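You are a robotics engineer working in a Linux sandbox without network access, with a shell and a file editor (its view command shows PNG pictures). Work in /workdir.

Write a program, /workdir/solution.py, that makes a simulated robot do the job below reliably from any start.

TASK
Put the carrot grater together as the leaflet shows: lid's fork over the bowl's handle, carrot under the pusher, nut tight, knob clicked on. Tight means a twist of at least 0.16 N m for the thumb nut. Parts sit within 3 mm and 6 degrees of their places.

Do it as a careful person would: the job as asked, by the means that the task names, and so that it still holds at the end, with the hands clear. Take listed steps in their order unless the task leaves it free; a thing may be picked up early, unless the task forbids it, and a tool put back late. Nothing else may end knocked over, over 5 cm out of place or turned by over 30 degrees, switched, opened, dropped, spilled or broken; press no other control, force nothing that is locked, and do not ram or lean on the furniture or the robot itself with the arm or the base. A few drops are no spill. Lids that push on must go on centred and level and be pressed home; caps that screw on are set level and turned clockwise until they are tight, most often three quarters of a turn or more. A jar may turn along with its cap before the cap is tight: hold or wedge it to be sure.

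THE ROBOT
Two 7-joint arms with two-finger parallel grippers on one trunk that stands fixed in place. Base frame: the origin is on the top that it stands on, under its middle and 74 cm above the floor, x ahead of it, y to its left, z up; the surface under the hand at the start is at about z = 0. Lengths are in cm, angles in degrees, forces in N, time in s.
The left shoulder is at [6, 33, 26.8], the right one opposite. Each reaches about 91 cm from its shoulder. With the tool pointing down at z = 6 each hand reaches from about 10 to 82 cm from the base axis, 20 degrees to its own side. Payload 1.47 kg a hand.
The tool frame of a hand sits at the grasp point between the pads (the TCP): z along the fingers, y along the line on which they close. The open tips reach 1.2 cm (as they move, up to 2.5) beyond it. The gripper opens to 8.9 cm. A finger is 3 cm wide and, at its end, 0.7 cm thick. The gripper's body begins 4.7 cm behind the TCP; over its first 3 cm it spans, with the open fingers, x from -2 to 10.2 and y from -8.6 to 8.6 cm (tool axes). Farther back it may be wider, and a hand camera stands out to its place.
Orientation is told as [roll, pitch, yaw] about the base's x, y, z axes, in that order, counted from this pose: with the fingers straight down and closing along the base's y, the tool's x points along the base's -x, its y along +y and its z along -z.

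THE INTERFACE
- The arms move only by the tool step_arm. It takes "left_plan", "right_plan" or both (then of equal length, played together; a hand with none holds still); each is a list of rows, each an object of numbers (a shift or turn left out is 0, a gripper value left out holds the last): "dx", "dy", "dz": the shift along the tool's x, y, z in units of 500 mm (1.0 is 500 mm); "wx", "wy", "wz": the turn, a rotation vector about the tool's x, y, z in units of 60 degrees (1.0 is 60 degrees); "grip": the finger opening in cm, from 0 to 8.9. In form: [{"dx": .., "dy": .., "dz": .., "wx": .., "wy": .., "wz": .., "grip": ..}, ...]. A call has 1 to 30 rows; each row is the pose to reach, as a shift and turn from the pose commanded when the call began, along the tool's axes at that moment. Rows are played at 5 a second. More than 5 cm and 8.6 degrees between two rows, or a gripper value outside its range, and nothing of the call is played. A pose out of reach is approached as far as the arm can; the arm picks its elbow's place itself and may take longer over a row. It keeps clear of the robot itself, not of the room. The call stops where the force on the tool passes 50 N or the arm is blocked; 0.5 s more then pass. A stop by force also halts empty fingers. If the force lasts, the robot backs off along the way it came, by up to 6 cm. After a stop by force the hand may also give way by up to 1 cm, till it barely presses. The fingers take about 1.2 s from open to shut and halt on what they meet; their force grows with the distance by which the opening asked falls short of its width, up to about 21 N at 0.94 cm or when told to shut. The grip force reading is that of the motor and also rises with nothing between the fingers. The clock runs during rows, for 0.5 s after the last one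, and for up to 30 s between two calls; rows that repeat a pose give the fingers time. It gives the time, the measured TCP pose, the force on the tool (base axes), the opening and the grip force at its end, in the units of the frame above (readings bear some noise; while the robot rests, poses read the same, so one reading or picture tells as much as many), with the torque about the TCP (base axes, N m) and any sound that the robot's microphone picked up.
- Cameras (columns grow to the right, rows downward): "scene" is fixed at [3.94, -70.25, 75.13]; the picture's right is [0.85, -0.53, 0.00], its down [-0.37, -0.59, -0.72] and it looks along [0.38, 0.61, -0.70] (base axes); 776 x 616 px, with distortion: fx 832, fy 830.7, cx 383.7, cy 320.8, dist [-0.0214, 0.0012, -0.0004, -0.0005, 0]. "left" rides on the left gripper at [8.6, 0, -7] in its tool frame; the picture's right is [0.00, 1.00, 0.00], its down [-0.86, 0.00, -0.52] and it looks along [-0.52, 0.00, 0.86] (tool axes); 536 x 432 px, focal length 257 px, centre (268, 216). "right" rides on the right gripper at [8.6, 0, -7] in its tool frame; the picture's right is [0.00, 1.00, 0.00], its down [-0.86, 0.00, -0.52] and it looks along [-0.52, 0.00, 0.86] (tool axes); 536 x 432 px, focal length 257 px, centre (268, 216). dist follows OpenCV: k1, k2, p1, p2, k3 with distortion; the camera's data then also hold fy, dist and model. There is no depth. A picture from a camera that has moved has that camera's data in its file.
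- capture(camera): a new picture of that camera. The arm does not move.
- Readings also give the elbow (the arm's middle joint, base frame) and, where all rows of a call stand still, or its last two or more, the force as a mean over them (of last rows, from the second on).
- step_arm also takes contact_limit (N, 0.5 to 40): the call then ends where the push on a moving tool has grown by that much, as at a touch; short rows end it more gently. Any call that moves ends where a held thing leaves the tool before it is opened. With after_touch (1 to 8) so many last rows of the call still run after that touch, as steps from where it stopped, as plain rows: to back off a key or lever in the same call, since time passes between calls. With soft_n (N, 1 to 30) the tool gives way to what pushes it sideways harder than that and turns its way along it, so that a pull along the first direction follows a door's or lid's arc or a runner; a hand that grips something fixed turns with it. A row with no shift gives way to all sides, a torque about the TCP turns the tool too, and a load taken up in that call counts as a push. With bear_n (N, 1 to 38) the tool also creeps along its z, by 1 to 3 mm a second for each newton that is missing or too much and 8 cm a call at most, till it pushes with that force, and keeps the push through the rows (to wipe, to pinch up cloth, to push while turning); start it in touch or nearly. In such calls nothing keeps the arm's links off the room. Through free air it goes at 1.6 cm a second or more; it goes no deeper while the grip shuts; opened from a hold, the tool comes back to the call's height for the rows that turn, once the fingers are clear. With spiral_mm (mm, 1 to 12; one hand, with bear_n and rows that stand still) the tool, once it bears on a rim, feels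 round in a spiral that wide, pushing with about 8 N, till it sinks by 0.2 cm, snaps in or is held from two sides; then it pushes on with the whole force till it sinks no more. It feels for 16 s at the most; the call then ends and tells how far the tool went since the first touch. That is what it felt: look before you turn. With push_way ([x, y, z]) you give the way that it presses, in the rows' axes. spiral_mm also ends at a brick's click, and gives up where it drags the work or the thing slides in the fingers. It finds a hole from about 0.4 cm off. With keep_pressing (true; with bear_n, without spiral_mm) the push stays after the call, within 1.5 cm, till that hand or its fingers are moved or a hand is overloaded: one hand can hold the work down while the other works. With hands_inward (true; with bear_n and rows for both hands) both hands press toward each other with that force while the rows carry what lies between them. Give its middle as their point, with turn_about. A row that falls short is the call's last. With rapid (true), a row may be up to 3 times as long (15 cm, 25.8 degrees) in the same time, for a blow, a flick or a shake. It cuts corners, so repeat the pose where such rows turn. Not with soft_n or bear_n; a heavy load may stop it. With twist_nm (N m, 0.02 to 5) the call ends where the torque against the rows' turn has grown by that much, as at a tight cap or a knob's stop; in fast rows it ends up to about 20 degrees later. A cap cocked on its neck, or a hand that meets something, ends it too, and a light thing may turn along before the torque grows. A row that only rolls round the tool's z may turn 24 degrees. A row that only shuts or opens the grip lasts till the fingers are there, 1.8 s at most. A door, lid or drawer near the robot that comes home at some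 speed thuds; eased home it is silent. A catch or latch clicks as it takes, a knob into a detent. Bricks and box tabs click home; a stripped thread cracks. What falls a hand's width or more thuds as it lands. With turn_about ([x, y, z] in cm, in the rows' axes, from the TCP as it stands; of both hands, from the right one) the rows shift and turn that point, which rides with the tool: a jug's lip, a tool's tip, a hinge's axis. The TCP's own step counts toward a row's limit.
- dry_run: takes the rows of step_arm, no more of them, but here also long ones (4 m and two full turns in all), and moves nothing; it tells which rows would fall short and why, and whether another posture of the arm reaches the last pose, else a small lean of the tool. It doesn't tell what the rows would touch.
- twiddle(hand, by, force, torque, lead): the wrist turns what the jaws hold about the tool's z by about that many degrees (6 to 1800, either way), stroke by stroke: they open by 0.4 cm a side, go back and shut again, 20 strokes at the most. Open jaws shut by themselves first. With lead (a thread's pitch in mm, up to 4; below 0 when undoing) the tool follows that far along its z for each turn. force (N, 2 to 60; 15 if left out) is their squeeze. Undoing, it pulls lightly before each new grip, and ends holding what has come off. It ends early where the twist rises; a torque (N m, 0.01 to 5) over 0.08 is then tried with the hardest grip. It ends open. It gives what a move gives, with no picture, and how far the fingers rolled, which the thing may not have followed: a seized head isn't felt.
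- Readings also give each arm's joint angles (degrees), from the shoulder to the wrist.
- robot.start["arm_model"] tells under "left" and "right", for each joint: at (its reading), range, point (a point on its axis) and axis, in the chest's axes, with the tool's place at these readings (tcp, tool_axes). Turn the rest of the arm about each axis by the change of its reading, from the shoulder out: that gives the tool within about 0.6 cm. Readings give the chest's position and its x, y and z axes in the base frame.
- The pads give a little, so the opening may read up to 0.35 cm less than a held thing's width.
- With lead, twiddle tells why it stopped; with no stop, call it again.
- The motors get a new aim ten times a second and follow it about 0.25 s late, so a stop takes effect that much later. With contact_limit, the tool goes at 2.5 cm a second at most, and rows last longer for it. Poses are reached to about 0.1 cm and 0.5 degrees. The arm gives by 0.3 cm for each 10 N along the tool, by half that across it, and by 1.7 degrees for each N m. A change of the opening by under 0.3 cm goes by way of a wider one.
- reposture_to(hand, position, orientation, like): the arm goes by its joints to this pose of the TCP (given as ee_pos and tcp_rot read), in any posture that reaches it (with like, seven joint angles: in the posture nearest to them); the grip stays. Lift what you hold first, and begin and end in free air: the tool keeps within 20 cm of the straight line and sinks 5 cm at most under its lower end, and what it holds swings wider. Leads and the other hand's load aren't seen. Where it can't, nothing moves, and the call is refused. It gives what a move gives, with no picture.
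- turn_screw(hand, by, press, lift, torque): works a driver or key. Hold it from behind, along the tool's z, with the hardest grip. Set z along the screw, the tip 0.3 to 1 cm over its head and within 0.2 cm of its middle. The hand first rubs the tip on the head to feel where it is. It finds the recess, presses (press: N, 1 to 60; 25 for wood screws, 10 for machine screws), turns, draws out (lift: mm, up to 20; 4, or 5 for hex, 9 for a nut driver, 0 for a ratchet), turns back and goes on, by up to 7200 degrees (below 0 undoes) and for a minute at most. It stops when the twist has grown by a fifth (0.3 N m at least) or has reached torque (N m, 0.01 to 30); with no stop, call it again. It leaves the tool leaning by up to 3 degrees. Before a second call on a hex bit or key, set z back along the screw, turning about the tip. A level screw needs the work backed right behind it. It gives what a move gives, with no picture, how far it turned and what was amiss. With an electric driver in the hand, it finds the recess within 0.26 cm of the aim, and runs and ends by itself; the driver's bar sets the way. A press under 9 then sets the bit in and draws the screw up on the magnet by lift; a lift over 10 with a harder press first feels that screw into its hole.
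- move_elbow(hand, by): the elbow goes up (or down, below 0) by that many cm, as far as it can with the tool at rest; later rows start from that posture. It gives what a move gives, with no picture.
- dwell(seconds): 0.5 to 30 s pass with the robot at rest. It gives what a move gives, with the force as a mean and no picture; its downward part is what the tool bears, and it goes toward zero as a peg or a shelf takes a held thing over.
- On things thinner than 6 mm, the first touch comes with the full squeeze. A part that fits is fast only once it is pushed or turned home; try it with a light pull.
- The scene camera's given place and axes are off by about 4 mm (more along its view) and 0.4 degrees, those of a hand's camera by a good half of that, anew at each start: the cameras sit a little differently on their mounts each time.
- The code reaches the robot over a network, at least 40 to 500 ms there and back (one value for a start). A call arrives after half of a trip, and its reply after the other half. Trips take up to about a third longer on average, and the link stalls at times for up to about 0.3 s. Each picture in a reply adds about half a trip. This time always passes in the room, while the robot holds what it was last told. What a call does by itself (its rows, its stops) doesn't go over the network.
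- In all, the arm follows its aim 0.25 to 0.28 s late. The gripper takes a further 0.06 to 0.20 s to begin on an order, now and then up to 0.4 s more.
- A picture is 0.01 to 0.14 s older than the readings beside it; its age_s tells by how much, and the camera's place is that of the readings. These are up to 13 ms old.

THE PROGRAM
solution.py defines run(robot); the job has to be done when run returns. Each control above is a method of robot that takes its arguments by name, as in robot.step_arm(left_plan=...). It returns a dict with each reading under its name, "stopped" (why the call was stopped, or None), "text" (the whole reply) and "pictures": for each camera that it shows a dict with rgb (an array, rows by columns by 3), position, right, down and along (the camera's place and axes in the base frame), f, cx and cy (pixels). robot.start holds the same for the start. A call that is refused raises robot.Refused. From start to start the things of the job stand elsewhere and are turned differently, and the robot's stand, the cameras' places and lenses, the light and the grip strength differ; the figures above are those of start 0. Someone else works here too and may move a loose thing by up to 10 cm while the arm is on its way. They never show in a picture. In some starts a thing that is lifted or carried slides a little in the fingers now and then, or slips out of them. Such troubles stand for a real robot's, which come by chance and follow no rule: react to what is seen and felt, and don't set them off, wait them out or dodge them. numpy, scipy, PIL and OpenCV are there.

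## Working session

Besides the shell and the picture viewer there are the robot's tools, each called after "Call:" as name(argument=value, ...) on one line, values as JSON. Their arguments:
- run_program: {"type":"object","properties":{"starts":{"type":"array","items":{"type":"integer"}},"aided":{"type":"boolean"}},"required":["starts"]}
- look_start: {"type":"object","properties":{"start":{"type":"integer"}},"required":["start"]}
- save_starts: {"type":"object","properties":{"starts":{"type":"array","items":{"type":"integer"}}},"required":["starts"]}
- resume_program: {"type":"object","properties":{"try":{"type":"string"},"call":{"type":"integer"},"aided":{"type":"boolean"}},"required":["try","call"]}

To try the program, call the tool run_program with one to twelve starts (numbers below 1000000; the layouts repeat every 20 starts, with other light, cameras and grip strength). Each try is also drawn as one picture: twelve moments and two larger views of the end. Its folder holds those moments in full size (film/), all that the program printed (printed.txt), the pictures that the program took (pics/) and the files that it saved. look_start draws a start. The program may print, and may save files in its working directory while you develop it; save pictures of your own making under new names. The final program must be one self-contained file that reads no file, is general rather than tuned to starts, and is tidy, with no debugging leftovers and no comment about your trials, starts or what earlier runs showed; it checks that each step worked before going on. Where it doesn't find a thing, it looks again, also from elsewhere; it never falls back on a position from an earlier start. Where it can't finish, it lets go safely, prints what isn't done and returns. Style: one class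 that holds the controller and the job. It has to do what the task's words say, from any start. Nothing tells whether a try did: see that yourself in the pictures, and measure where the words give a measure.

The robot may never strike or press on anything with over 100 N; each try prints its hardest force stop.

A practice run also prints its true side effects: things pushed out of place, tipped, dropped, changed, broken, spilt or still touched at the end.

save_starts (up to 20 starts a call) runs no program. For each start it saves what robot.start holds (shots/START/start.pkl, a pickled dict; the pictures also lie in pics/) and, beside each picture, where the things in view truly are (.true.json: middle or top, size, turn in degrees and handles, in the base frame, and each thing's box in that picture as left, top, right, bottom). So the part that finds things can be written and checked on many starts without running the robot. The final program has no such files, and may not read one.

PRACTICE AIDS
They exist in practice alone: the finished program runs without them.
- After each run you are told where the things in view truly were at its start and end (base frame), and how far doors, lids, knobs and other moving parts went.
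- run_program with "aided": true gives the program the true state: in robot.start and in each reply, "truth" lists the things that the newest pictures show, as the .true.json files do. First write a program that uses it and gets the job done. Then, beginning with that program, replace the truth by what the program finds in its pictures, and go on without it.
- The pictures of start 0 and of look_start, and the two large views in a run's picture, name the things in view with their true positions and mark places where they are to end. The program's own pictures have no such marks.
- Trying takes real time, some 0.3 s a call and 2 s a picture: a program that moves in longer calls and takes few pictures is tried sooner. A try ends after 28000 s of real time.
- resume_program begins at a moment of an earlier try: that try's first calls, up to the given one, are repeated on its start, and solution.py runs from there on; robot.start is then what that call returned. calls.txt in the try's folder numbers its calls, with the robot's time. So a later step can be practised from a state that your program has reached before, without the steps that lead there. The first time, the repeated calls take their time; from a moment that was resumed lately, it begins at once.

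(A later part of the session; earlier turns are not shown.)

View /workdir/dev/t1.png

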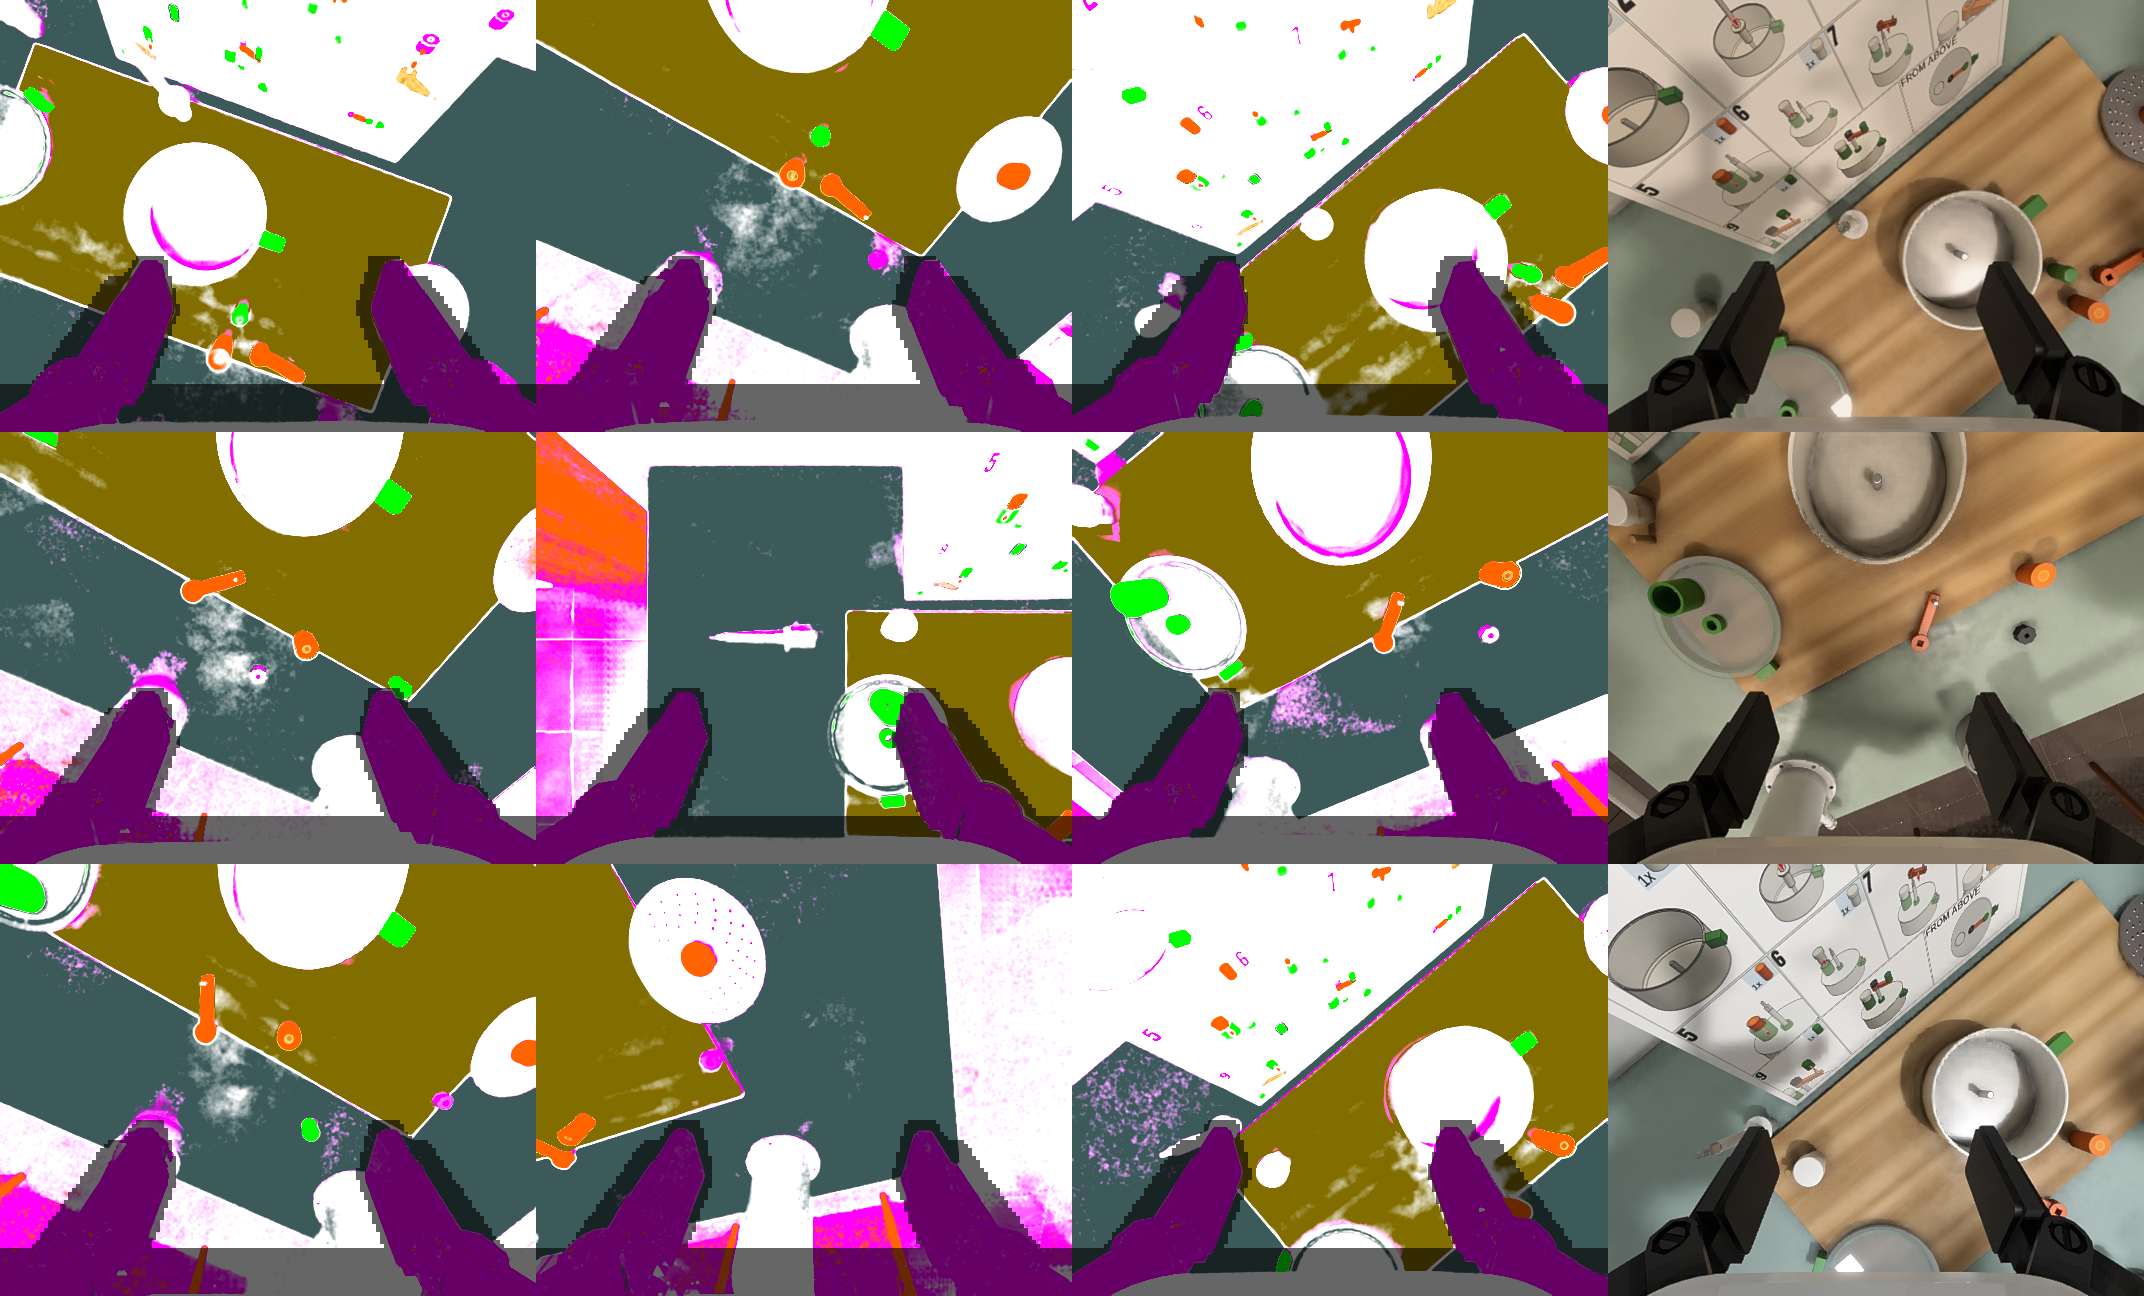

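```bash
cd /workdir && ls -la . src dev && wc -l src/* && cat src/a_geometry.py
```

```text
.:
total 60
drwxr-xr-x  8 agent agent  4096 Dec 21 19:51 .
drwxr-xr-x 22 root  root   4096 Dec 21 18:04 ..
drwxr-xr-x  2 agent agent  4096 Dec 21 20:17 dev
drwxr-xr-x  2 agent agent  4096 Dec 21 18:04 pics
drwxr-xr-x 48 agent agent  4096 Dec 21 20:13 runs
drwxr-xr-x 22 agent agent  4096 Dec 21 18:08 shots
-rw-r--r--  1 agent agent 27397 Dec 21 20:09 solution.py
drwxr-xr-x  2 agent agent  4096 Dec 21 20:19 src
drwxr-xr-x  3 agent agent  4096 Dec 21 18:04 start0

dev:
total 9772
drwxr-xr-x 2 agent agent    4096 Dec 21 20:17 .
drwxr-xr-x 8 agent agent    4096 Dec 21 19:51 ..
-rw-r--r-- 1 agent agent     457 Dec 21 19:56 M0.pkl
-rw-r--r-- 1 agent agent    7395 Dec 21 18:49 all.py
-rw-r--r-- 1 agent agent    5986 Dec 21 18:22 base.py
-rw-r--r-- 1 agent agent     242 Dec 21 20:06 build.py
-rw-r--r-- 1 agent agent    1028 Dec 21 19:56 e1.py
-rw-r--r-- 1 agent agent    1495 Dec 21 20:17 e10.py
-rw-r--r-- 1 agent agent     689 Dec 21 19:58 e2.py
-rw-r--r-- 1 agent agent     609 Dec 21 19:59 e3.py
-rw-r--r-- 1 agent agent     708 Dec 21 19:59 e4.py
-rw-r--r-- 1 agent agent    1225 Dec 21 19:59 e5.py
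-rw-r--r-- 1 agent agent     401 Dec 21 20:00 e6.py
-rw-r--r-- 1 agent agent    1090 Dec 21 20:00 e7.py
-rw-r--r-- 1 agent agent    1029 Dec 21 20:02 e8.py
-rw-r--r-- 1 agent agent    1211 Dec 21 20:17 e9.py
-rw-r--r-- 1 agent agent     525 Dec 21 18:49 k1.py
-rw-r--r-- 1 agent agent    1409 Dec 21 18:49 kin.py
-rw-r--r-- 1 agent agent     632 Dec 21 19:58 layouts.py
-rw-r--r-- 1 agent agent    3164 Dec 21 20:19 lib.py
-rw-r--r-- 1 agent agent    2420 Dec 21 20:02 models.py
-rw-r--r-- 1 agent agent     929 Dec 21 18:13 mont.py
-rw-r--r-- 1 agent agent    1258 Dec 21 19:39 ortho.py
-rw-r--r-- 1 agent agent 3169774 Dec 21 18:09 over0.png
-rw-r--r-- 1 agent agent 2137739 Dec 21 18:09 over1.png
-rw-r--r-- 1 agent agent     891 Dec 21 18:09 overview.py
-rw-r--r-- 1 agent agent 1802208 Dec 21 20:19 t1.png
-rw-r--r-- 1 agent agent 2779200 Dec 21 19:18 t2.png
-rw-r--r-- 1 agent agent    1844 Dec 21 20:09 t_survey.py
-rw-r--r-- 1 agent agent     307 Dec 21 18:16 zoom.py

src:
total 48
drwxr-xr-x 2 agent agent  4096 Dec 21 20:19 .
drwxr-xr-x 8 agent agent  4096 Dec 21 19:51 ..
-rw-r--r-- 1 agent agent  8579 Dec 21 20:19 a_geometry.py
-rw-r--r-- 1 agent agent  6041 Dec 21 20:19 b_models.py
-rw-r--r-- 1 agent agent 11935 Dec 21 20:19 c_vision.py
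-rw-r--r-- 1 agent agent  3714 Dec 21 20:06 d_planning.py
-rw-r--r-- 1 agent agent  1982 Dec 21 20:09 f_job.py
  203 src/a_geometry.py
  110 src/b_models.py
  226 src/c_vision.py
   79 src/d_planning.py
   39 src/f_job.py
  657 total
"""Assembles the carrot grater with two arms and their hand cameras.

Every part has a small solid model. The models are fitted to the edges in the pictures, keep the
hands clear of things, and give the grasps. Lengths are in cm, angles in degrees, forces in N.
"""
from types import SimpleNamespace as Record

import cv2
import numpy as np
from scipy.spatial.transform import Rotation

NOTHING, WHITE, STEEL, BLACK, ORANGE, GREEN, CLEAR, FINGER, WOOD, TABLE = range(10)
UP = np.array([0., 0., 1.])


# ---------------------------------------------------------------- poses (4 x 4 matrices)

def pose(place=(0, 0, 0), turn=(0, 0, 0)):
    """The pose at `place`, turned by the rotation vector `turn`."""
    result = np.eye(4)
    result[:3, :3] = Rotation.from_rotvec(turn, degrees=True).as_matrix()
    result[:3, 3] = place
    return result


def spin(angle):
    return pose(turn=(0, 0, angle))


def inverse(frame):
    return np.linalg.inv(frame)


def apply(frame, points):
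    return np.asarray(points) @ frame[:3, :3].T + frame[:3, 3]


def nudged(frame, shift=(0, 0, 0), turn=(0, 0, 0)):
    """The pose shifted, and turned about its own origin, along the outer axes."""
    result = pose(turn=turn) @ frame
    result[:3, 3] = frame[:3, 3] + shift
    return result


def change(start, end):
    """The shift and turn (six numbers) that nudge `start` to `end`."""
    turn = Rotation.from_matrix(end[:3, :3] @ start[:3, :3].T).as_rotvec(degrees=True)
    return np.r_[end[:3, 3] - start[:3, 3], turn]


def length(vector):
    return np.linalg.norm(vector, axis=-1)


def wrapped(angle, period=360):
    return (angle + period / 2) % period - period / 2


def bearing(vector):
    return np.degrees(np.arctan2(vector[1], vector[0]))


def lean(frame):
    """The angle between the z axis of a pose and the vertical."""
    return np.degrees(np.arccos(np.clip(frame[2, 2], -1, 1)))


def attitude(heading, tilt=0):
    """A hand that points down, its camera toward `heading`, leaning to that side by `tilt`."""
    return spin(heading) @ pose(turn=(0, tilt, 0)) @ pose(turn=(180, 0, 0))


# ---------------------------------------------------------------- solids
# A solid lists its edges as samples (point, step along the edge, the normals of both faces).
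# `hit` tells how far rays go till they meet it, `distance` how far points are from it.

def edge_line(start, end, normal, other):
    count = int(np.clip(length(end - start) / .2, 2, 40))
    step = (end - start) / count
    return [(start + step * (i + .5), step, normal, other) for i in range(count)]


def outside(*gaps):
    """The signed distance to a body, from the gaps to it along axes at right angles."""
    gaps = np.stack(gaps, axis=-1)
    return length(np.maximum(gaps, 0)) + np.minimum(gaps.max(axis=-1), 0)


def lathe(colour, profile, x=0.):
    """A solid of revolution about the upright through (x, 0); (r, z) runs anticlockwise."""
    first = np.array(profile, float)
    run = np.roll(first, -1, axis=0) - first
    normals = run[:, ::-1] * (1, -1) / length(run)[:, None]
    centre = np.array([x, 0, 0])
    rise = np.where(run[:, 1] == 0, 1e-3 * run[:, 0], run[:, 1])
    slope = run[:, 0] / rise
    (inner, low), (outer, high) = first.min(axis=0), first.max(axis=0)

    def swept(pair, angle):
        return np.array([pair[0] * np.cos(angle), pair[0] * np.sin(angle), pair[1]])

    edges = []
    for i, corner in enumerate(first):
        count = int(np.clip(corner[0] * 30, 20, 110)) if corner[0] else 0
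        for angle in np.linspace(0, 2 * np.pi, count, endpoint=False):
            step = swept((2 * np.pi * corner[0] / count, 0), angle + np.pi / 2)
            edges.append((centre + swept(corner, angle), step,
                          swept(normals[i - 1], angle), swept(normals[i], angle)))

    def contour(eye):
        eye, lines = eye - centre, []
        for corner, side, normal in zip(first, run, normals):
            if normal[0] > .3:
                cosine = (normal @ corner - normal[1] * eye[2]) / (normal[0] * length(eye[:2]) + 1e-9)
                for sign in (-1, 1) if abs(cosine) < .97 else ():
                    angle = np.arctan2(eye[1], eye[0]) + sign * np.arccos(cosine)
                    lines += edge_line(centre + swept(corner, angle), centre + swept(corner + side, angle),
                                       swept(normal, angle - .1), swept(normal, angle + .1))
        return lines

    def hit(eye, rays):
        eye = eye - centre
        radius, widening = first[:, 0] + slope * (eye[2] - first[:, 1]), slope * rays[:, 2:]
        a = (rays[:, :2] ** 2).sum(axis=1)[:, None] - widening ** 2
        b = (rays[:, :2] @ eye[:2])[:, None] - radius * widening
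        root = np.sqrt(b ** 2 - a * (eye[:2] @ eye[:2] - radius ** 2))
        reach = np.stack([(root - b) / a, (-root - b) / a])
        share = (eye[2] + reach * rays[:, 2:] - first[:, 1]) / rise
        return np.where((reach > 0) & (share >= 0) & (share <= 1), reach, np.inf).min(axis=(0, 2))

    def distance(points):
        radius, z = np.hypot(points[..., 0] - x, points[..., 1]), points[..., 2]
        return outside(np.maximum(radius - outer, inner - radius if inner else -np.inf),
                       np.maximum(low - z, z - high))

    return Record(colour=colour, edges=edges, contour=contour, hit=hit, distance=distance)


def rod(colour, radius, low, high, bore=0., x=0.):
    return lathe(colour, [(bore, low), (radius, low), (radius, high), (bore, high)], x)


def prism(colour, corners, low, high):
    """An upright prism on anticlockwise corners."""
    first = np.array(corners, float)
    run = np.roll(first, -1, axis=0) - first
    normals = np.c_[run[:, 1], -run[:, 0], np.zeros(len(run))] / length(run)[:, None]
    least, most = np.r_[first.min(axis=0), low], np.r_[first.max(axis=0), high]
    edges = []
    for i, (corner, side) in enumerate(zip(first, run)):
        edges += edge_line(np.r_[corner, high], np.r_[corner + side, high], normals[i], UP)
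        if high > low:
            edges += edge_line(np.r_[corner, low], np.r_[corner + side, low], normals[i], -UP)
            edges += edge_line(np.r_[corner, low], np.r_[corner, high], normals[i - 1], normals[i])

    def hit(eye, rays):
        start, facing = first - eye[:2], rays[:, :2] @ normals[:, :2].T
        reach = (start * normals[:, :2]).sum(axis=1) / facing
        share = (rays[:, :2] @ run.T * reach - (start * run).sum(axis=1)) / (run ** 2).sum(axis=1)
        crossed = (share >= 0) & (share < 1)
        z = eye[2] + reach * rays[:, 2:]
        nearest = np.where(crossed & (reach > 0) & (z >= low) & (z <= high), reach, np.inf).min(axis=1)
        face = (np.clip(eye[2], low, high) - eye[2]) / rays[:, 2]
        on_face = (face > 0) & ((crossed & (reach > face[:, None])).sum(axis=1) % 2 == 1)
        return np.where(on_face, np.minimum(face, nearest), nearest)

    def distance(points):
        return outside(*np.moveaxis(np.maximum(least - points, points - most), -1, 0))

    return Record(colour=colour, edges=edges, contour=lambda eye: [], hit=hit, distance=distance)


def block(colour, xs, ys, zs):
    return prism(colour, [(xs[0], ys[0]), (xs[1], ys[0]), (xs[1], ys[1]), (xs[0], ys[1])], *zs)


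def square(colour, half, low, high):
    return block(colour, (-half, half), (-half, half), (low, high))


def shape(*solids, marks=()):
    """A rigid thing. `marks` are seen by their edges but hide nothing (holes, clear plastic)."""
    drawn = solids + tuple(marks)
    edges = np.array([edge for solid in drawn for edge in solid.edges])
    colours = np.concatenate([[solid.colour] * len(solid.edges) for solid in drawn])
    middle = (edges[:, 0].min(axis=0) + edges[:, 0].max(axis=0)) / 2
    return Record(solids=solids, drawn=drawn, edges=edges, colours=colours, middle=middle,
                  radius=length(edges[:, 0] - middle).max())


def cast(scene, eye, rays):
    """How far each ray goes in a scene of (shape, pose) pairs, and the colour that it meets."""
    depth, colour = np.full(len(rays), np.inf), np.full(len(rays), NOTHING)
    for form, place in scene:
        origin, local = apply(inverse(place), eye), rays @ place[:3, :3]
        near = np.flatnonzero(length(np.cross(local, form.middle - origin)) < form.radius + .1)
        for solid in form.solids if len(near) else ():
            with np.errstate(all='ignore'):
                reach = solid.hit(origin, local[near])
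            first = reach < depth[near]
            depth[near[first]], colour[near[first]] = reach[first], solid.colour
    return depth, colour
```

```bash
cd /workdir && cat src/b_models.py src/c_vision.py
```

```text
# ---------------------------------------------------------------- the grater
# A part's z axis runs up from its foot. The bowl's handle, the lid's fork and the crank's arm
# point along x. `seat` is the part's place in the frame of the bowl.

def part(form, sign, seat, period, pinch, tips, leans=(0,)):
    """`sign` (colour, place, radius) gives the part away in a picture.

    It looks the same every `period` degrees and may rest at any of the `leans`. The pads pinch
    the cylinder `pinch` (x, radius, low, high) and end at one of the heights `tips`.
    """
    return Record(form=form, sign=sign, seat=seat, period=period, tips=tips, leans=leans,
                  pinch=Record(**dict(zip(('x', 'radius', 'low', 'high'), pinch))))


LOBES = [radius * spin(45 * i + angle)[:2, 0]
         for i in range(8) for radius, angle in ((1.28, -7), (1.28, 7), (1.15, 22.5))]
CHUTE_X, PIN_X = -4.615, 5.84

PARTS = {
    'bowl': part(
        shape(rod(WHITE, 8.013, .63, 6.6, 7.634), rod(WHITE, 7.68, .63, 1.1), rod(STEEL, .472, 1.1, 4.01),
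              block(GREEN, (8, 10.79), (-.844, .844), (5.135, 6.5))),
        (GREEN, (9.4, 0, 5.9), .9), pose(), 360, (0, 8, 0, 6.6), ()),
    'spindle': part(
        shape(rod(WHITE, 1.12, 0, 3.75), rod(WHITE, 1.8, 3.75, 3.97), square(WHITE, .58, 3.97, 5.2),
              rod(WHITE, .57, 5.2, 12.83), square(STEEL, .398, 12.83, 14.05), rod(STEEL, .255, 14.05, 15.38)),
        (WHITE, (0, 0, 3.3), 1.5), pose((0, 0, .8)), 90, (0, .58, 5.6, 12.8), (8.7, 7.2), (0, 97.7)),
    'disc': part(
        shape(rod(STEEL, 6.97, 0, .31), rod(ORANGE, 1.495, .31, 1.52), marks=[square(ORANGE, .624, 1.52, 1.52)]),
        (ORANGE, (0, 0, .9), 1.5), pose((0, 0, 4.8)), 90, (0, 1.5, .31, 1.52), (.5,)),
    'lid': part(
        shape(rod(GREEN, 1.95, 1.61, 5.45, 1.62, CHUTE_X), rod(GREEN, 1.195, 1.61, 2.82, .665),
              block(GREEN, (8.14, 9.63), (-1.485, 1.485), (1.29, 1.62)),
              block(GREEN, (8.45, 9.63), (1.1, 1.485), (.07, 1.29)),
              block(GREEN, (8.45, 9.63), (-1.485, -1.1), (.07, 1.29)), rod(CLEAR, 8.23, 1.2, 1.61)),
        (GREEN, (CHUTE_X, 0, 3.5), 1.9), pose((0, 0, 5.4)), 360, (CHUTE_X, 1.87, 1.61, 5.45), (1.95,)),
    'carrot': part(
        shape(rod(ORANGE, 1.4, 0, 3.8)),
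        (ORANGE, (0, 0, 1.9), 1.4), pose((CHUTE_X, 0, 5.11)), 0, (0, 1.4, 0, 3.8), (1.8, 1.3), (0, 90)),
    'pusher': part(
        shape(rod(WHITE, 1.5, .12, 3.18), rod(WHITE, 1.9, 3.18, 4.385)),
        (WHITE, (0, 0, 3.2), 1.8), pose((CHUTE_X, 0, 8.91)), 0, (0, 1.9, 3.18, 4.385), (2.6, 2.2), (0, 82.8)),
    'crank': part(
        shape(rod(ORANGE, 1.185, 0, 1.49), block(ORANGE, (.9, 6.66), (-.67, .67), (.16, 1.085)),
              rod(STEEL, .335, 1.085, 2.57, x=PIN_X), marks=[square(ORANGE, .427, 1.49, 1.49)]),
        (ORANGE, (0, 0, .8), 1.2), pose((0, 0, 13.6)), 360, (0, 1.19, 0, 1.49), (.25,)),
    'nut': part(
        shape(prism(BLACK, LOBES, 0, 1.4), marks=[rod(BLACK, .32, 1.39, 1.4)]),
        (BLACK, (0, 0, .7), 1.2), pose((0, 0, 15.09)), 45, (0, 1.2, 0, 1.4), (.25,)),
    'knob': part(
        shape(lathe(GREEN, [(0, 0), (1.075, 0), (1.075, 1.8), (1.18, 2.48), (.84, 3.04), (0, 3.04)])),
        (GREEN, (0, 0, 1.7), 1.15), pose((PIN_X, 0, 14.7)), 0, (0, 1.17, 0, 2.6), (.8, .4), (0, 87.5)),
}


# ---------------------------------------------------------------- the robot and the room

BASES = {'left': np.array([6., 33, 0]), 'right': np.array([6., -33, 0])}
CAMERA = pose((8.6, 0, -7)) @ pose(turn=(0, -31.15, 0)) @ spin(90)
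WIDE = 8.9


def fingertip(opening):
    """How far the fingers reach beyond the TCP."""
    return np.sqrt(5.5 ** 2 - (opening / 2 - .8) ** 2) - 3


def fingers(opening):
    """The fingers as the hand's camera sees them."""
    end, blocks = fingertip(opening), []
    for side in (-1, 1):
        for wide, thick, ahead, behind in ((1.55, .8, .05, 3.9), (1.4, 1.5, -.9, 9), (1.4, 4.5, -4.8, 9)):
            ys = sorted((side * opening / 2, side * (opening / 2 + thick)))
            blocks.append(block(FINGER, (-wide, wide), ys, (end - behind, end + ahead)))
    return shape(*blocks)


def beads(start, end, radius):
    """Balls (x, y, z, radius) along a line."""
    count = int(np.ceil(length(np.subtract(end, start)) / radius / 1.2)) + 1
    return np.c_[np.linspace(start, end, count), np.full(count, radius)]


def hand_balls(opening):
    """Balls that fill the hand and the wrist, in the frame of the tool."""
    end, half = fingertip(opening), opening / 2
    finger = [beads((x, half + .35, end - .3), (x, half + .35, end - 1.2), .35) for x in np.linspace(-1.2, 1.2, 5)]
    finger += [beads((x, half + .7, end - 1.7), (x, half + .7, end - 5), .7) for x in (-.85, 0, .85)]
    finger += [beads((0, half + 1.2, end - 5), (0, half + 4, end - 8), 1.2),
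               beads((0, half + 4, end - 8), (0, 4, -7.5), 1.2),
               beads((.6, 3, -7.3), (.3, 2.5, -11), 2.7), beads((0, 1.7, -12), (0, 1.3, -16), 3.8)]
    finger = np.concatenate(finger)
    return np.concatenate([
        finger, finger * (1, -1, 1, 1), beads((.6, 0, -7.3), (.3, 0, -11), 2.7),
        beads((-4.2, 0, -10), (-4.2, 0, -11), 2.4), beads((9.3, 0, -8.6), (9.3, 0, -8.6), 2.35),
        beads((8, 0, -9.7), (3.7, 0, -12.5), 1.2), beads((0, 0, -18), (0, 0, -27), 4.6)])


TOP = shape(block(TABLE, (-6, 80), (-80, 80), (-3, 0)), rod(NOTHING, 6, 0, 100))
ARM_FOOT = shape(rod(NOTHING, 6.4, 0, 1.5), rod(NOTHING, 5, 1.5, 16), rod(NOTHING, 7, 16, 30))
FIXTURES = [(TOP, pose())] + [(ARM_FOOT, pose(base)) for base in BASES.values()]

# These share the bowl's axes. The board's frame lies under the bowl, the leaflet's on its lower edge.
BOARD = shape(block(WOOD, (-31, 31), (-18, 14), (-1, 0)))
PEG = shape(rod(WOOD, .5, 0, 2.8)), pose((-27.5, 10.5, 0))
WALL = shape(block(NOTHING, (-90, 90), (35, 40), (-1, 120)), block(NOTHING, (-90, 90), (7, 35), (64, 120)))
LEAFLET = shape(block(WHITE, (-21, 21), (0, 30), (0, 0)))
LEAFLET_BULK = shape(block(NOTHING, (-21, 21), (0, 30), (-12, -.05)))
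LEAFLET_PLACE = pose((0, 15.4, -1), (62, 0, 0))

# ---------------------------------------------------------------- colours

def hues(rgb):
    """Redness, blueness and lightness, as logarithms."""
    red, green, blue = np.moveaxis(np.log(np.maximum(rgb, 0) + 6), -1, 0)
    return np.stack([red - green, blue - green, (red + green + blue) / 3], axis=-1)


def table_tint(views):
    """The hues of the table top as one camera shows them, found by way of the board's wood."""
    samples = np.concatenate([hues(view.rgb[::4, ::4]).reshape(-1, 3) for view in views])
    tint = np.array([.23, -.38, 0])
    for step, radius in (((0, 0), .16), ((0, 0), .1), ((-.3, .29), .06), ((0, 0), .04)):
        near = length(samples[:, :2] - tint[:2] - step) < radius
        if near.any():
            tint = np.median(samples[near], axis=0)
    return tint


def likeness(rgb, tint):
    """How well each pixel suits each of the colours, from 0 to 1."""
    def over(value, softness):
        return np.clip(.5 + value / softness, 0, 1)

    red, blue, light = np.moveaxis(hues(rgb) - tint, -1, 0)
    orange = over(np.maximum(red - .44, .845 * red + .535 * blue - .22), .08)
    green = over(-red - .3 * blue - .08, .08)
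    table = over(.055 - np.hypot(red, blue), .04)
    wood = over(red - blue - .47, .08) * (1 - orange) * (1 - green)
    grey = 1 - np.maximum.reduce([orange, green, table, wood])
    dark = np.maximum(grey * over(-.3 - light, .2), over(-1.2 - light, .3) * (1 - orange) * (1 - green))
    pale = grey * over(light + .85, .2)
    return np.stack([np.ones_like(grey), pale, grey, dark, orange, green, grey, dark, wood, table])


# ---------------------------------------------------------------- fitting models to pictures
# A view holds the picture (`rgb`), the camera (`eye`, `focal`, `centre`), the pose of its hand
# (`tool`) and the other things that stood around then (`scene`).

def altered(view, **changes):
    return Record(**{**vars(view), **changes})


def tinted(view, tint):
    """The view with its colours sorted out."""
    return altered(view, tint=tint, suits=np.float16(likeness(cv2.GaussianBlur(view.rgb, (0, 0), .7), tint)))


def project(view, points):
    local = apply(inverse(view.eye), points)
    return view.focal * local[..., :2] / np.maximum(local[..., 2:], .1) + view.centre, local


def sight(view, pixels):
    rays = np.c_[(pixels - view.centre) / view.focal, np.ones(len(pixels))] @ view.eye[:3, :3].T
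    return rays / length(rays)[:, None]


def in_picture(view, pixels, margin):
    return ((pixels > margin) & (pixels < np.array(view.rgb.shape[1::-1]) - margin)).all(axis=-1)


def outline(view, form, place):
    """The edges of a thing that a view should show: where, and between which colours."""
    eye = apply(inverse(place), view.eye[:3, 3])
    edges = np.concatenate([form.edges] + [np.reshape(s.contour(eye), (-1, 4, 3)) for s in form.drawn])
    facing = np.einsum('nij,nj->ni', edges[:, 2:], eye - edges[:, 0]) > 0
    crease = facing.all(axis=1) & ((edges[:, 2] * edges[:, 3]).sum(axis=1) < .85)
    lifted = edges[:, 0] + .012 * (edges[:, 2:] * facing[..., None]).sum(axis=1)
    pixels = project(view, apply(place, edges[:, 0]))[0]
    steps = project(view, apply(place, edges[:, 0] + edges[:, 1] * .1))[0] * 10 - pixels * 10
    keep = (crease | (facing[:, 0] != facing[:, 1])) & in_picture(view, pixels, 4)
    points, pixels, steps = edges[keep, 0], pixels[keep], steps[keep]
    normals = steps[:, ::-1] * (1, -1) / (length(steps)[:, None] + 1e-9)
    direct = apply(place, lifted[keep]) - view.eye[:3, 3]
    rays = np.r_[direct / length(direct)[:, None],
                 sight(view, pixels - 1.5 * normals), sight(view, pixels + 1.5 * normals)]
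    depth, colours = (a.reshape(3, -1) for a in cast([(form, place)] + view.scene, view.eye[:3, 3], rays))
    shown = (depth[0] > length(direct) - .03) & ~(depth[1:] < length(direct) - 2.5).any(axis=0)
    return Record(points=points[shown], pixels=pixels[shown], normals=normals[shown],
                  weights=np.minimum(length(steps[shown]) / 2, 1.5), sides=colours[1:, shown].T)


def open_pixels(view):
    """The pixels that the hand's own fingers and body leave free."""
    size = view.rgb.shape[:2]
    row, column = np.mgrid[2:size[0]:4, 2:size[1]:4]
    depth = cast(view.scene, view.eye[:3, 3], sight(view, np.c_[column.ravel(), row.ravel()]))[0]
    free = cv2.erode(np.uint8(np.isinf(depth).reshape(row.shape) & (row < .9 * size[0])), np.ones((3, 3)))
    return cv2.resize(free, size[::-1], interpolation=cv2.INTER_NEAREST) > 0


def find_edges(view, edges, reach):
    """The best few edges in the picture across each expected edge: their offsets and quality."""
    offsets = np.arange(-reach - 2.5, reach + 2.6, .5)
    across, along = edges.normals[:, None], edges.normals[:, None, ::-1] * (1, -1)
    strip = 0
    for aside in (-1.2, 0, 1.2):
        spots = (edges.pixels[:, None] + offsets[:, None] * across + aside * along).astype(np.float32)
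        strip = strip + cv2.remap(view.rgb, spots, None, cv2.INTER_CUBIC, borderMode=cv2.BORDER_REPLICATE) / 3
    slope = length(strip[:, 3:-1] - strip[:, 1:-3] + (strip[:, 4:] - strip[:, :-4]) / 2) / 2
    before, here, after = slope[:, 2:-4], slope[:, 3:-3], slope[:, 4:-2]
    peak = (here > before) & (here >= after)
    found = offsets[5:-5] + .25 * (before - after) / np.minimum(before - 2 * here + after, -1e-6)
    quality = peak * here ** 2 / (here ** 2 + (3 + .025 * strip[:, 5:-5].mean(axis=2)) ** 2)
    suits, row = .3 + .7 * likeness(strip, view.tint), np.arange(len(strip))
    quality *= suits[edges.sides[:, 0], row, 1:-9] * suits[edges.sides[:, 1], row, 9:-1]
    best = np.argsort(-quality / (1 + (found / reach) ** 2), axis=1)[:, :4]
    return np.take_along_axis(found, best, 1), np.take_along_axis(quality, best, 1)


def edge_equations(view, edges, found, place, blur):
    """Normal equations that pull a thing (first six unknowns) and the camera onto found edges."""
    points = apply(place, edges.points)
    pixels, local = project(view, points)
    misses = found[0] - ((pixels - edges.pixels) * edges.normals).sum(axis=1)[:, None]
    beliefs = found[1] * np.exp(-.5 * (misses / blur) ** 2)
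    total = beliefs.sum(axis=1)
    miss, weights = (beliefs * misses).sum(axis=1) / (total + 1e-9), edges.weights * total / (total + .15)
    pull = np.c_[edges.normals, -(edges.normals * local[:, :2]).sum(axis=1) / local[:, 2]]
    pull *= view.focal / local[:, 2:]
    outer = pull @ view.eye[:3, :3].T
    slopes = np.c_[outer, np.radians(np.cross(points - place[:3, 3], outer)),
                   -pull, -np.radians(np.cross(local, pull))]
    weighted = slopes.T * weights / blur ** 2
    return weighted @ slopes, weighted @ miss, edges.weights @ beliefs.max(axis=1)


def fit(form, guess, views, spread, reach=6, held=False, play=1e-6):
    """Moves a thing from `guess` onto the edges in the views.

    `spread` is the doubt in the guess along and about the outer axes, `play` that in the camera's
    mount, whose correction is `remount`. A held thing is placed in the frame of the hand.
    `support` is the share of its edges that the pictures bear out.
    """
    prior = np.diag(1 / np.square(np.r_[spread, [play] * 6]))
    place, remount = guess, pose()
    for reach in [reach] + [r for r in (6, 2.5) if r < reach]:
        traced = []
        for view in views:
            frame = view.tool if held else pose()
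            edges = outline(altered(view, eye=view.eye @ remount), form, frame @ place)
            if len(edges.points):
                traced.append((view, inverse(frame) @ view.eye, edges, find_edges(view, edges, reach)))
        for blur in np.geomspace(reach / 2, max(reach / 6, .7), 7):
            matrix, vector, borne = prior, prior @ np.r_[change(place, guess), change(remount, pose())], 0.
            for view, eye, edges, found in traced:
                terms = edge_equations(altered(view, eye=eye @ remount), edges, found, place, blur)
                matrix, vector, borne = matrix + terms[0], vector + terms[1], borne + terms[2]
            steps = np.linalg.solve(matrix, vector).reshape(4, 3)
            place, remount = nudged(place, *steps[:2]), remount @ pose(*steps[2:])
    expected = sum(edges.weights.sum() for _, _, edges, _ in traced)
    return Record(pose=place, remount=remount, doubt=np.sqrt(np.diag(np.linalg.inv(matrix))),
                  support=borne / (expected + 3), expected=expected)


# ---------------------------------------------------------------- finding things

def match(form, places, views):
    """For each pose: the share of the thing that falls on its own colours in the views."""
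    every = len(form.edges) // 150 + 1
    inner = (form.edges[:, 0] - .15 * form.edges[:, 2:].sum(axis=1))[::every]
    points = places[:, None, :3, 3] + inner @ places[:, :3, :3].transpose(0, 2, 1)
    total, count = 0., len(inner) / 3
    for view in views:
        pixels = project(view, points)[0]
        inside = in_picture(view, pixels, 1)
        column, row = np.moveaxis(np.int32(pixels + .5) * inside[..., None], -1, 0)
        inside &= view.open[row, column]
        total = total + (view.suits[form.colours[::every], row, column] * inside).sum(axis=1)
        count = count + inside.sum(axis=1)
    return total / count


def patches(view, colour, radius, scene):
    """Rays through round patches of a colour, about `radius` wide, and the height of the ground."""
    mask = cv2.morphologyEx(np.uint8((view.suits[colour] > .5) & view.open), cv2.MORPH_CLOSE, np.ones((3, 3)))
    depth = cv2.GaussianBlur(cv2.distanceTransform(mask, cv2.DIST_L2, 5), (0, 0), 1)
    row, column = np.nonzero((depth == cv2.dilate(depth, np.ones((9, 9)))) & (depth > 2))
    rays = sight(view, np.c_[column, row])
    reach, met = cast(scene, view.eye[:3, 3], rays)
    size = depth[row, column] * reach / view.focal / radius
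    good = (size > .45) & (size < 1.9) & (met != colour) & (met != NOTHING) & (rays[:, 2] < -.3)
    return zip(rays[good], view.eye[2, 3] + reach[good] * rays[good, 2])


def guesses(kind, views, scene):
    """Likely poses of a part, the best first."""
    colour, spot, radius = kind.sign
    rests = [np.array([spin(yaw) @ pose(turn=(0, tip, 0)) for yaw in range(0, 360 if tip else kind.period or 1, 10)])
             for tip in kind.leans]
    found = []
    for view in views:
        for ray, ground in patches(view, colour, radius, scene):
            for rest in rests:
                height = ground + apply(rest[0], spot)[2] - apply(rest[0], kind.form.edges[:, 0])[:, 2].min()
                places = rest.copy()
                places[:, :3, 3] = view.eye[:3, 3] + ray * (height - view.eye[2, 3]) / ray[2] - rest[:, :3, :3] @ spot
                scores = match(kind.form, places, views)
                found.append((scores.max(), places[scores.argmax()]))
    kept = []
    for score, place in sorted(found, key=lambda pair: -pair[0]):
        if score > .4 and all(length(place[:3, 3] - other[:3, 3]) > 1 or abs(lean(place) - lean(other)) > 20
                              for other in kept):
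            kept.append(place)
    return kept


def best_views(form, place, views, count):
    """The views that show most of a thing."""
    def shown(view):
        pixels, local = project(view, apply(place, form.edges[::5, 0]))
        inside = in_picture(view, pixels, 4)
        column, row = np.int32(pixels[inside]).T
        return (view.open[row, column] / length(local[inside])).sum()

    return sorted(views, key=shown)[-count:]


def find(kind, views, scene):
    """The best fit of a part anywhere in the views, or None. `scene` holds what is known."""
    views = [altered(view, scene=view.scene + scene) for view in views]
    fits = [fit(kind.form, guess, best_views(kind.form, guess, views, 3), (1, 1, .6, 4, 4, 10), 12)
            for guess in guesses(kind, views, scene)[:6]]
    return max(fits, key=lambda result: result.support, default=None)
```

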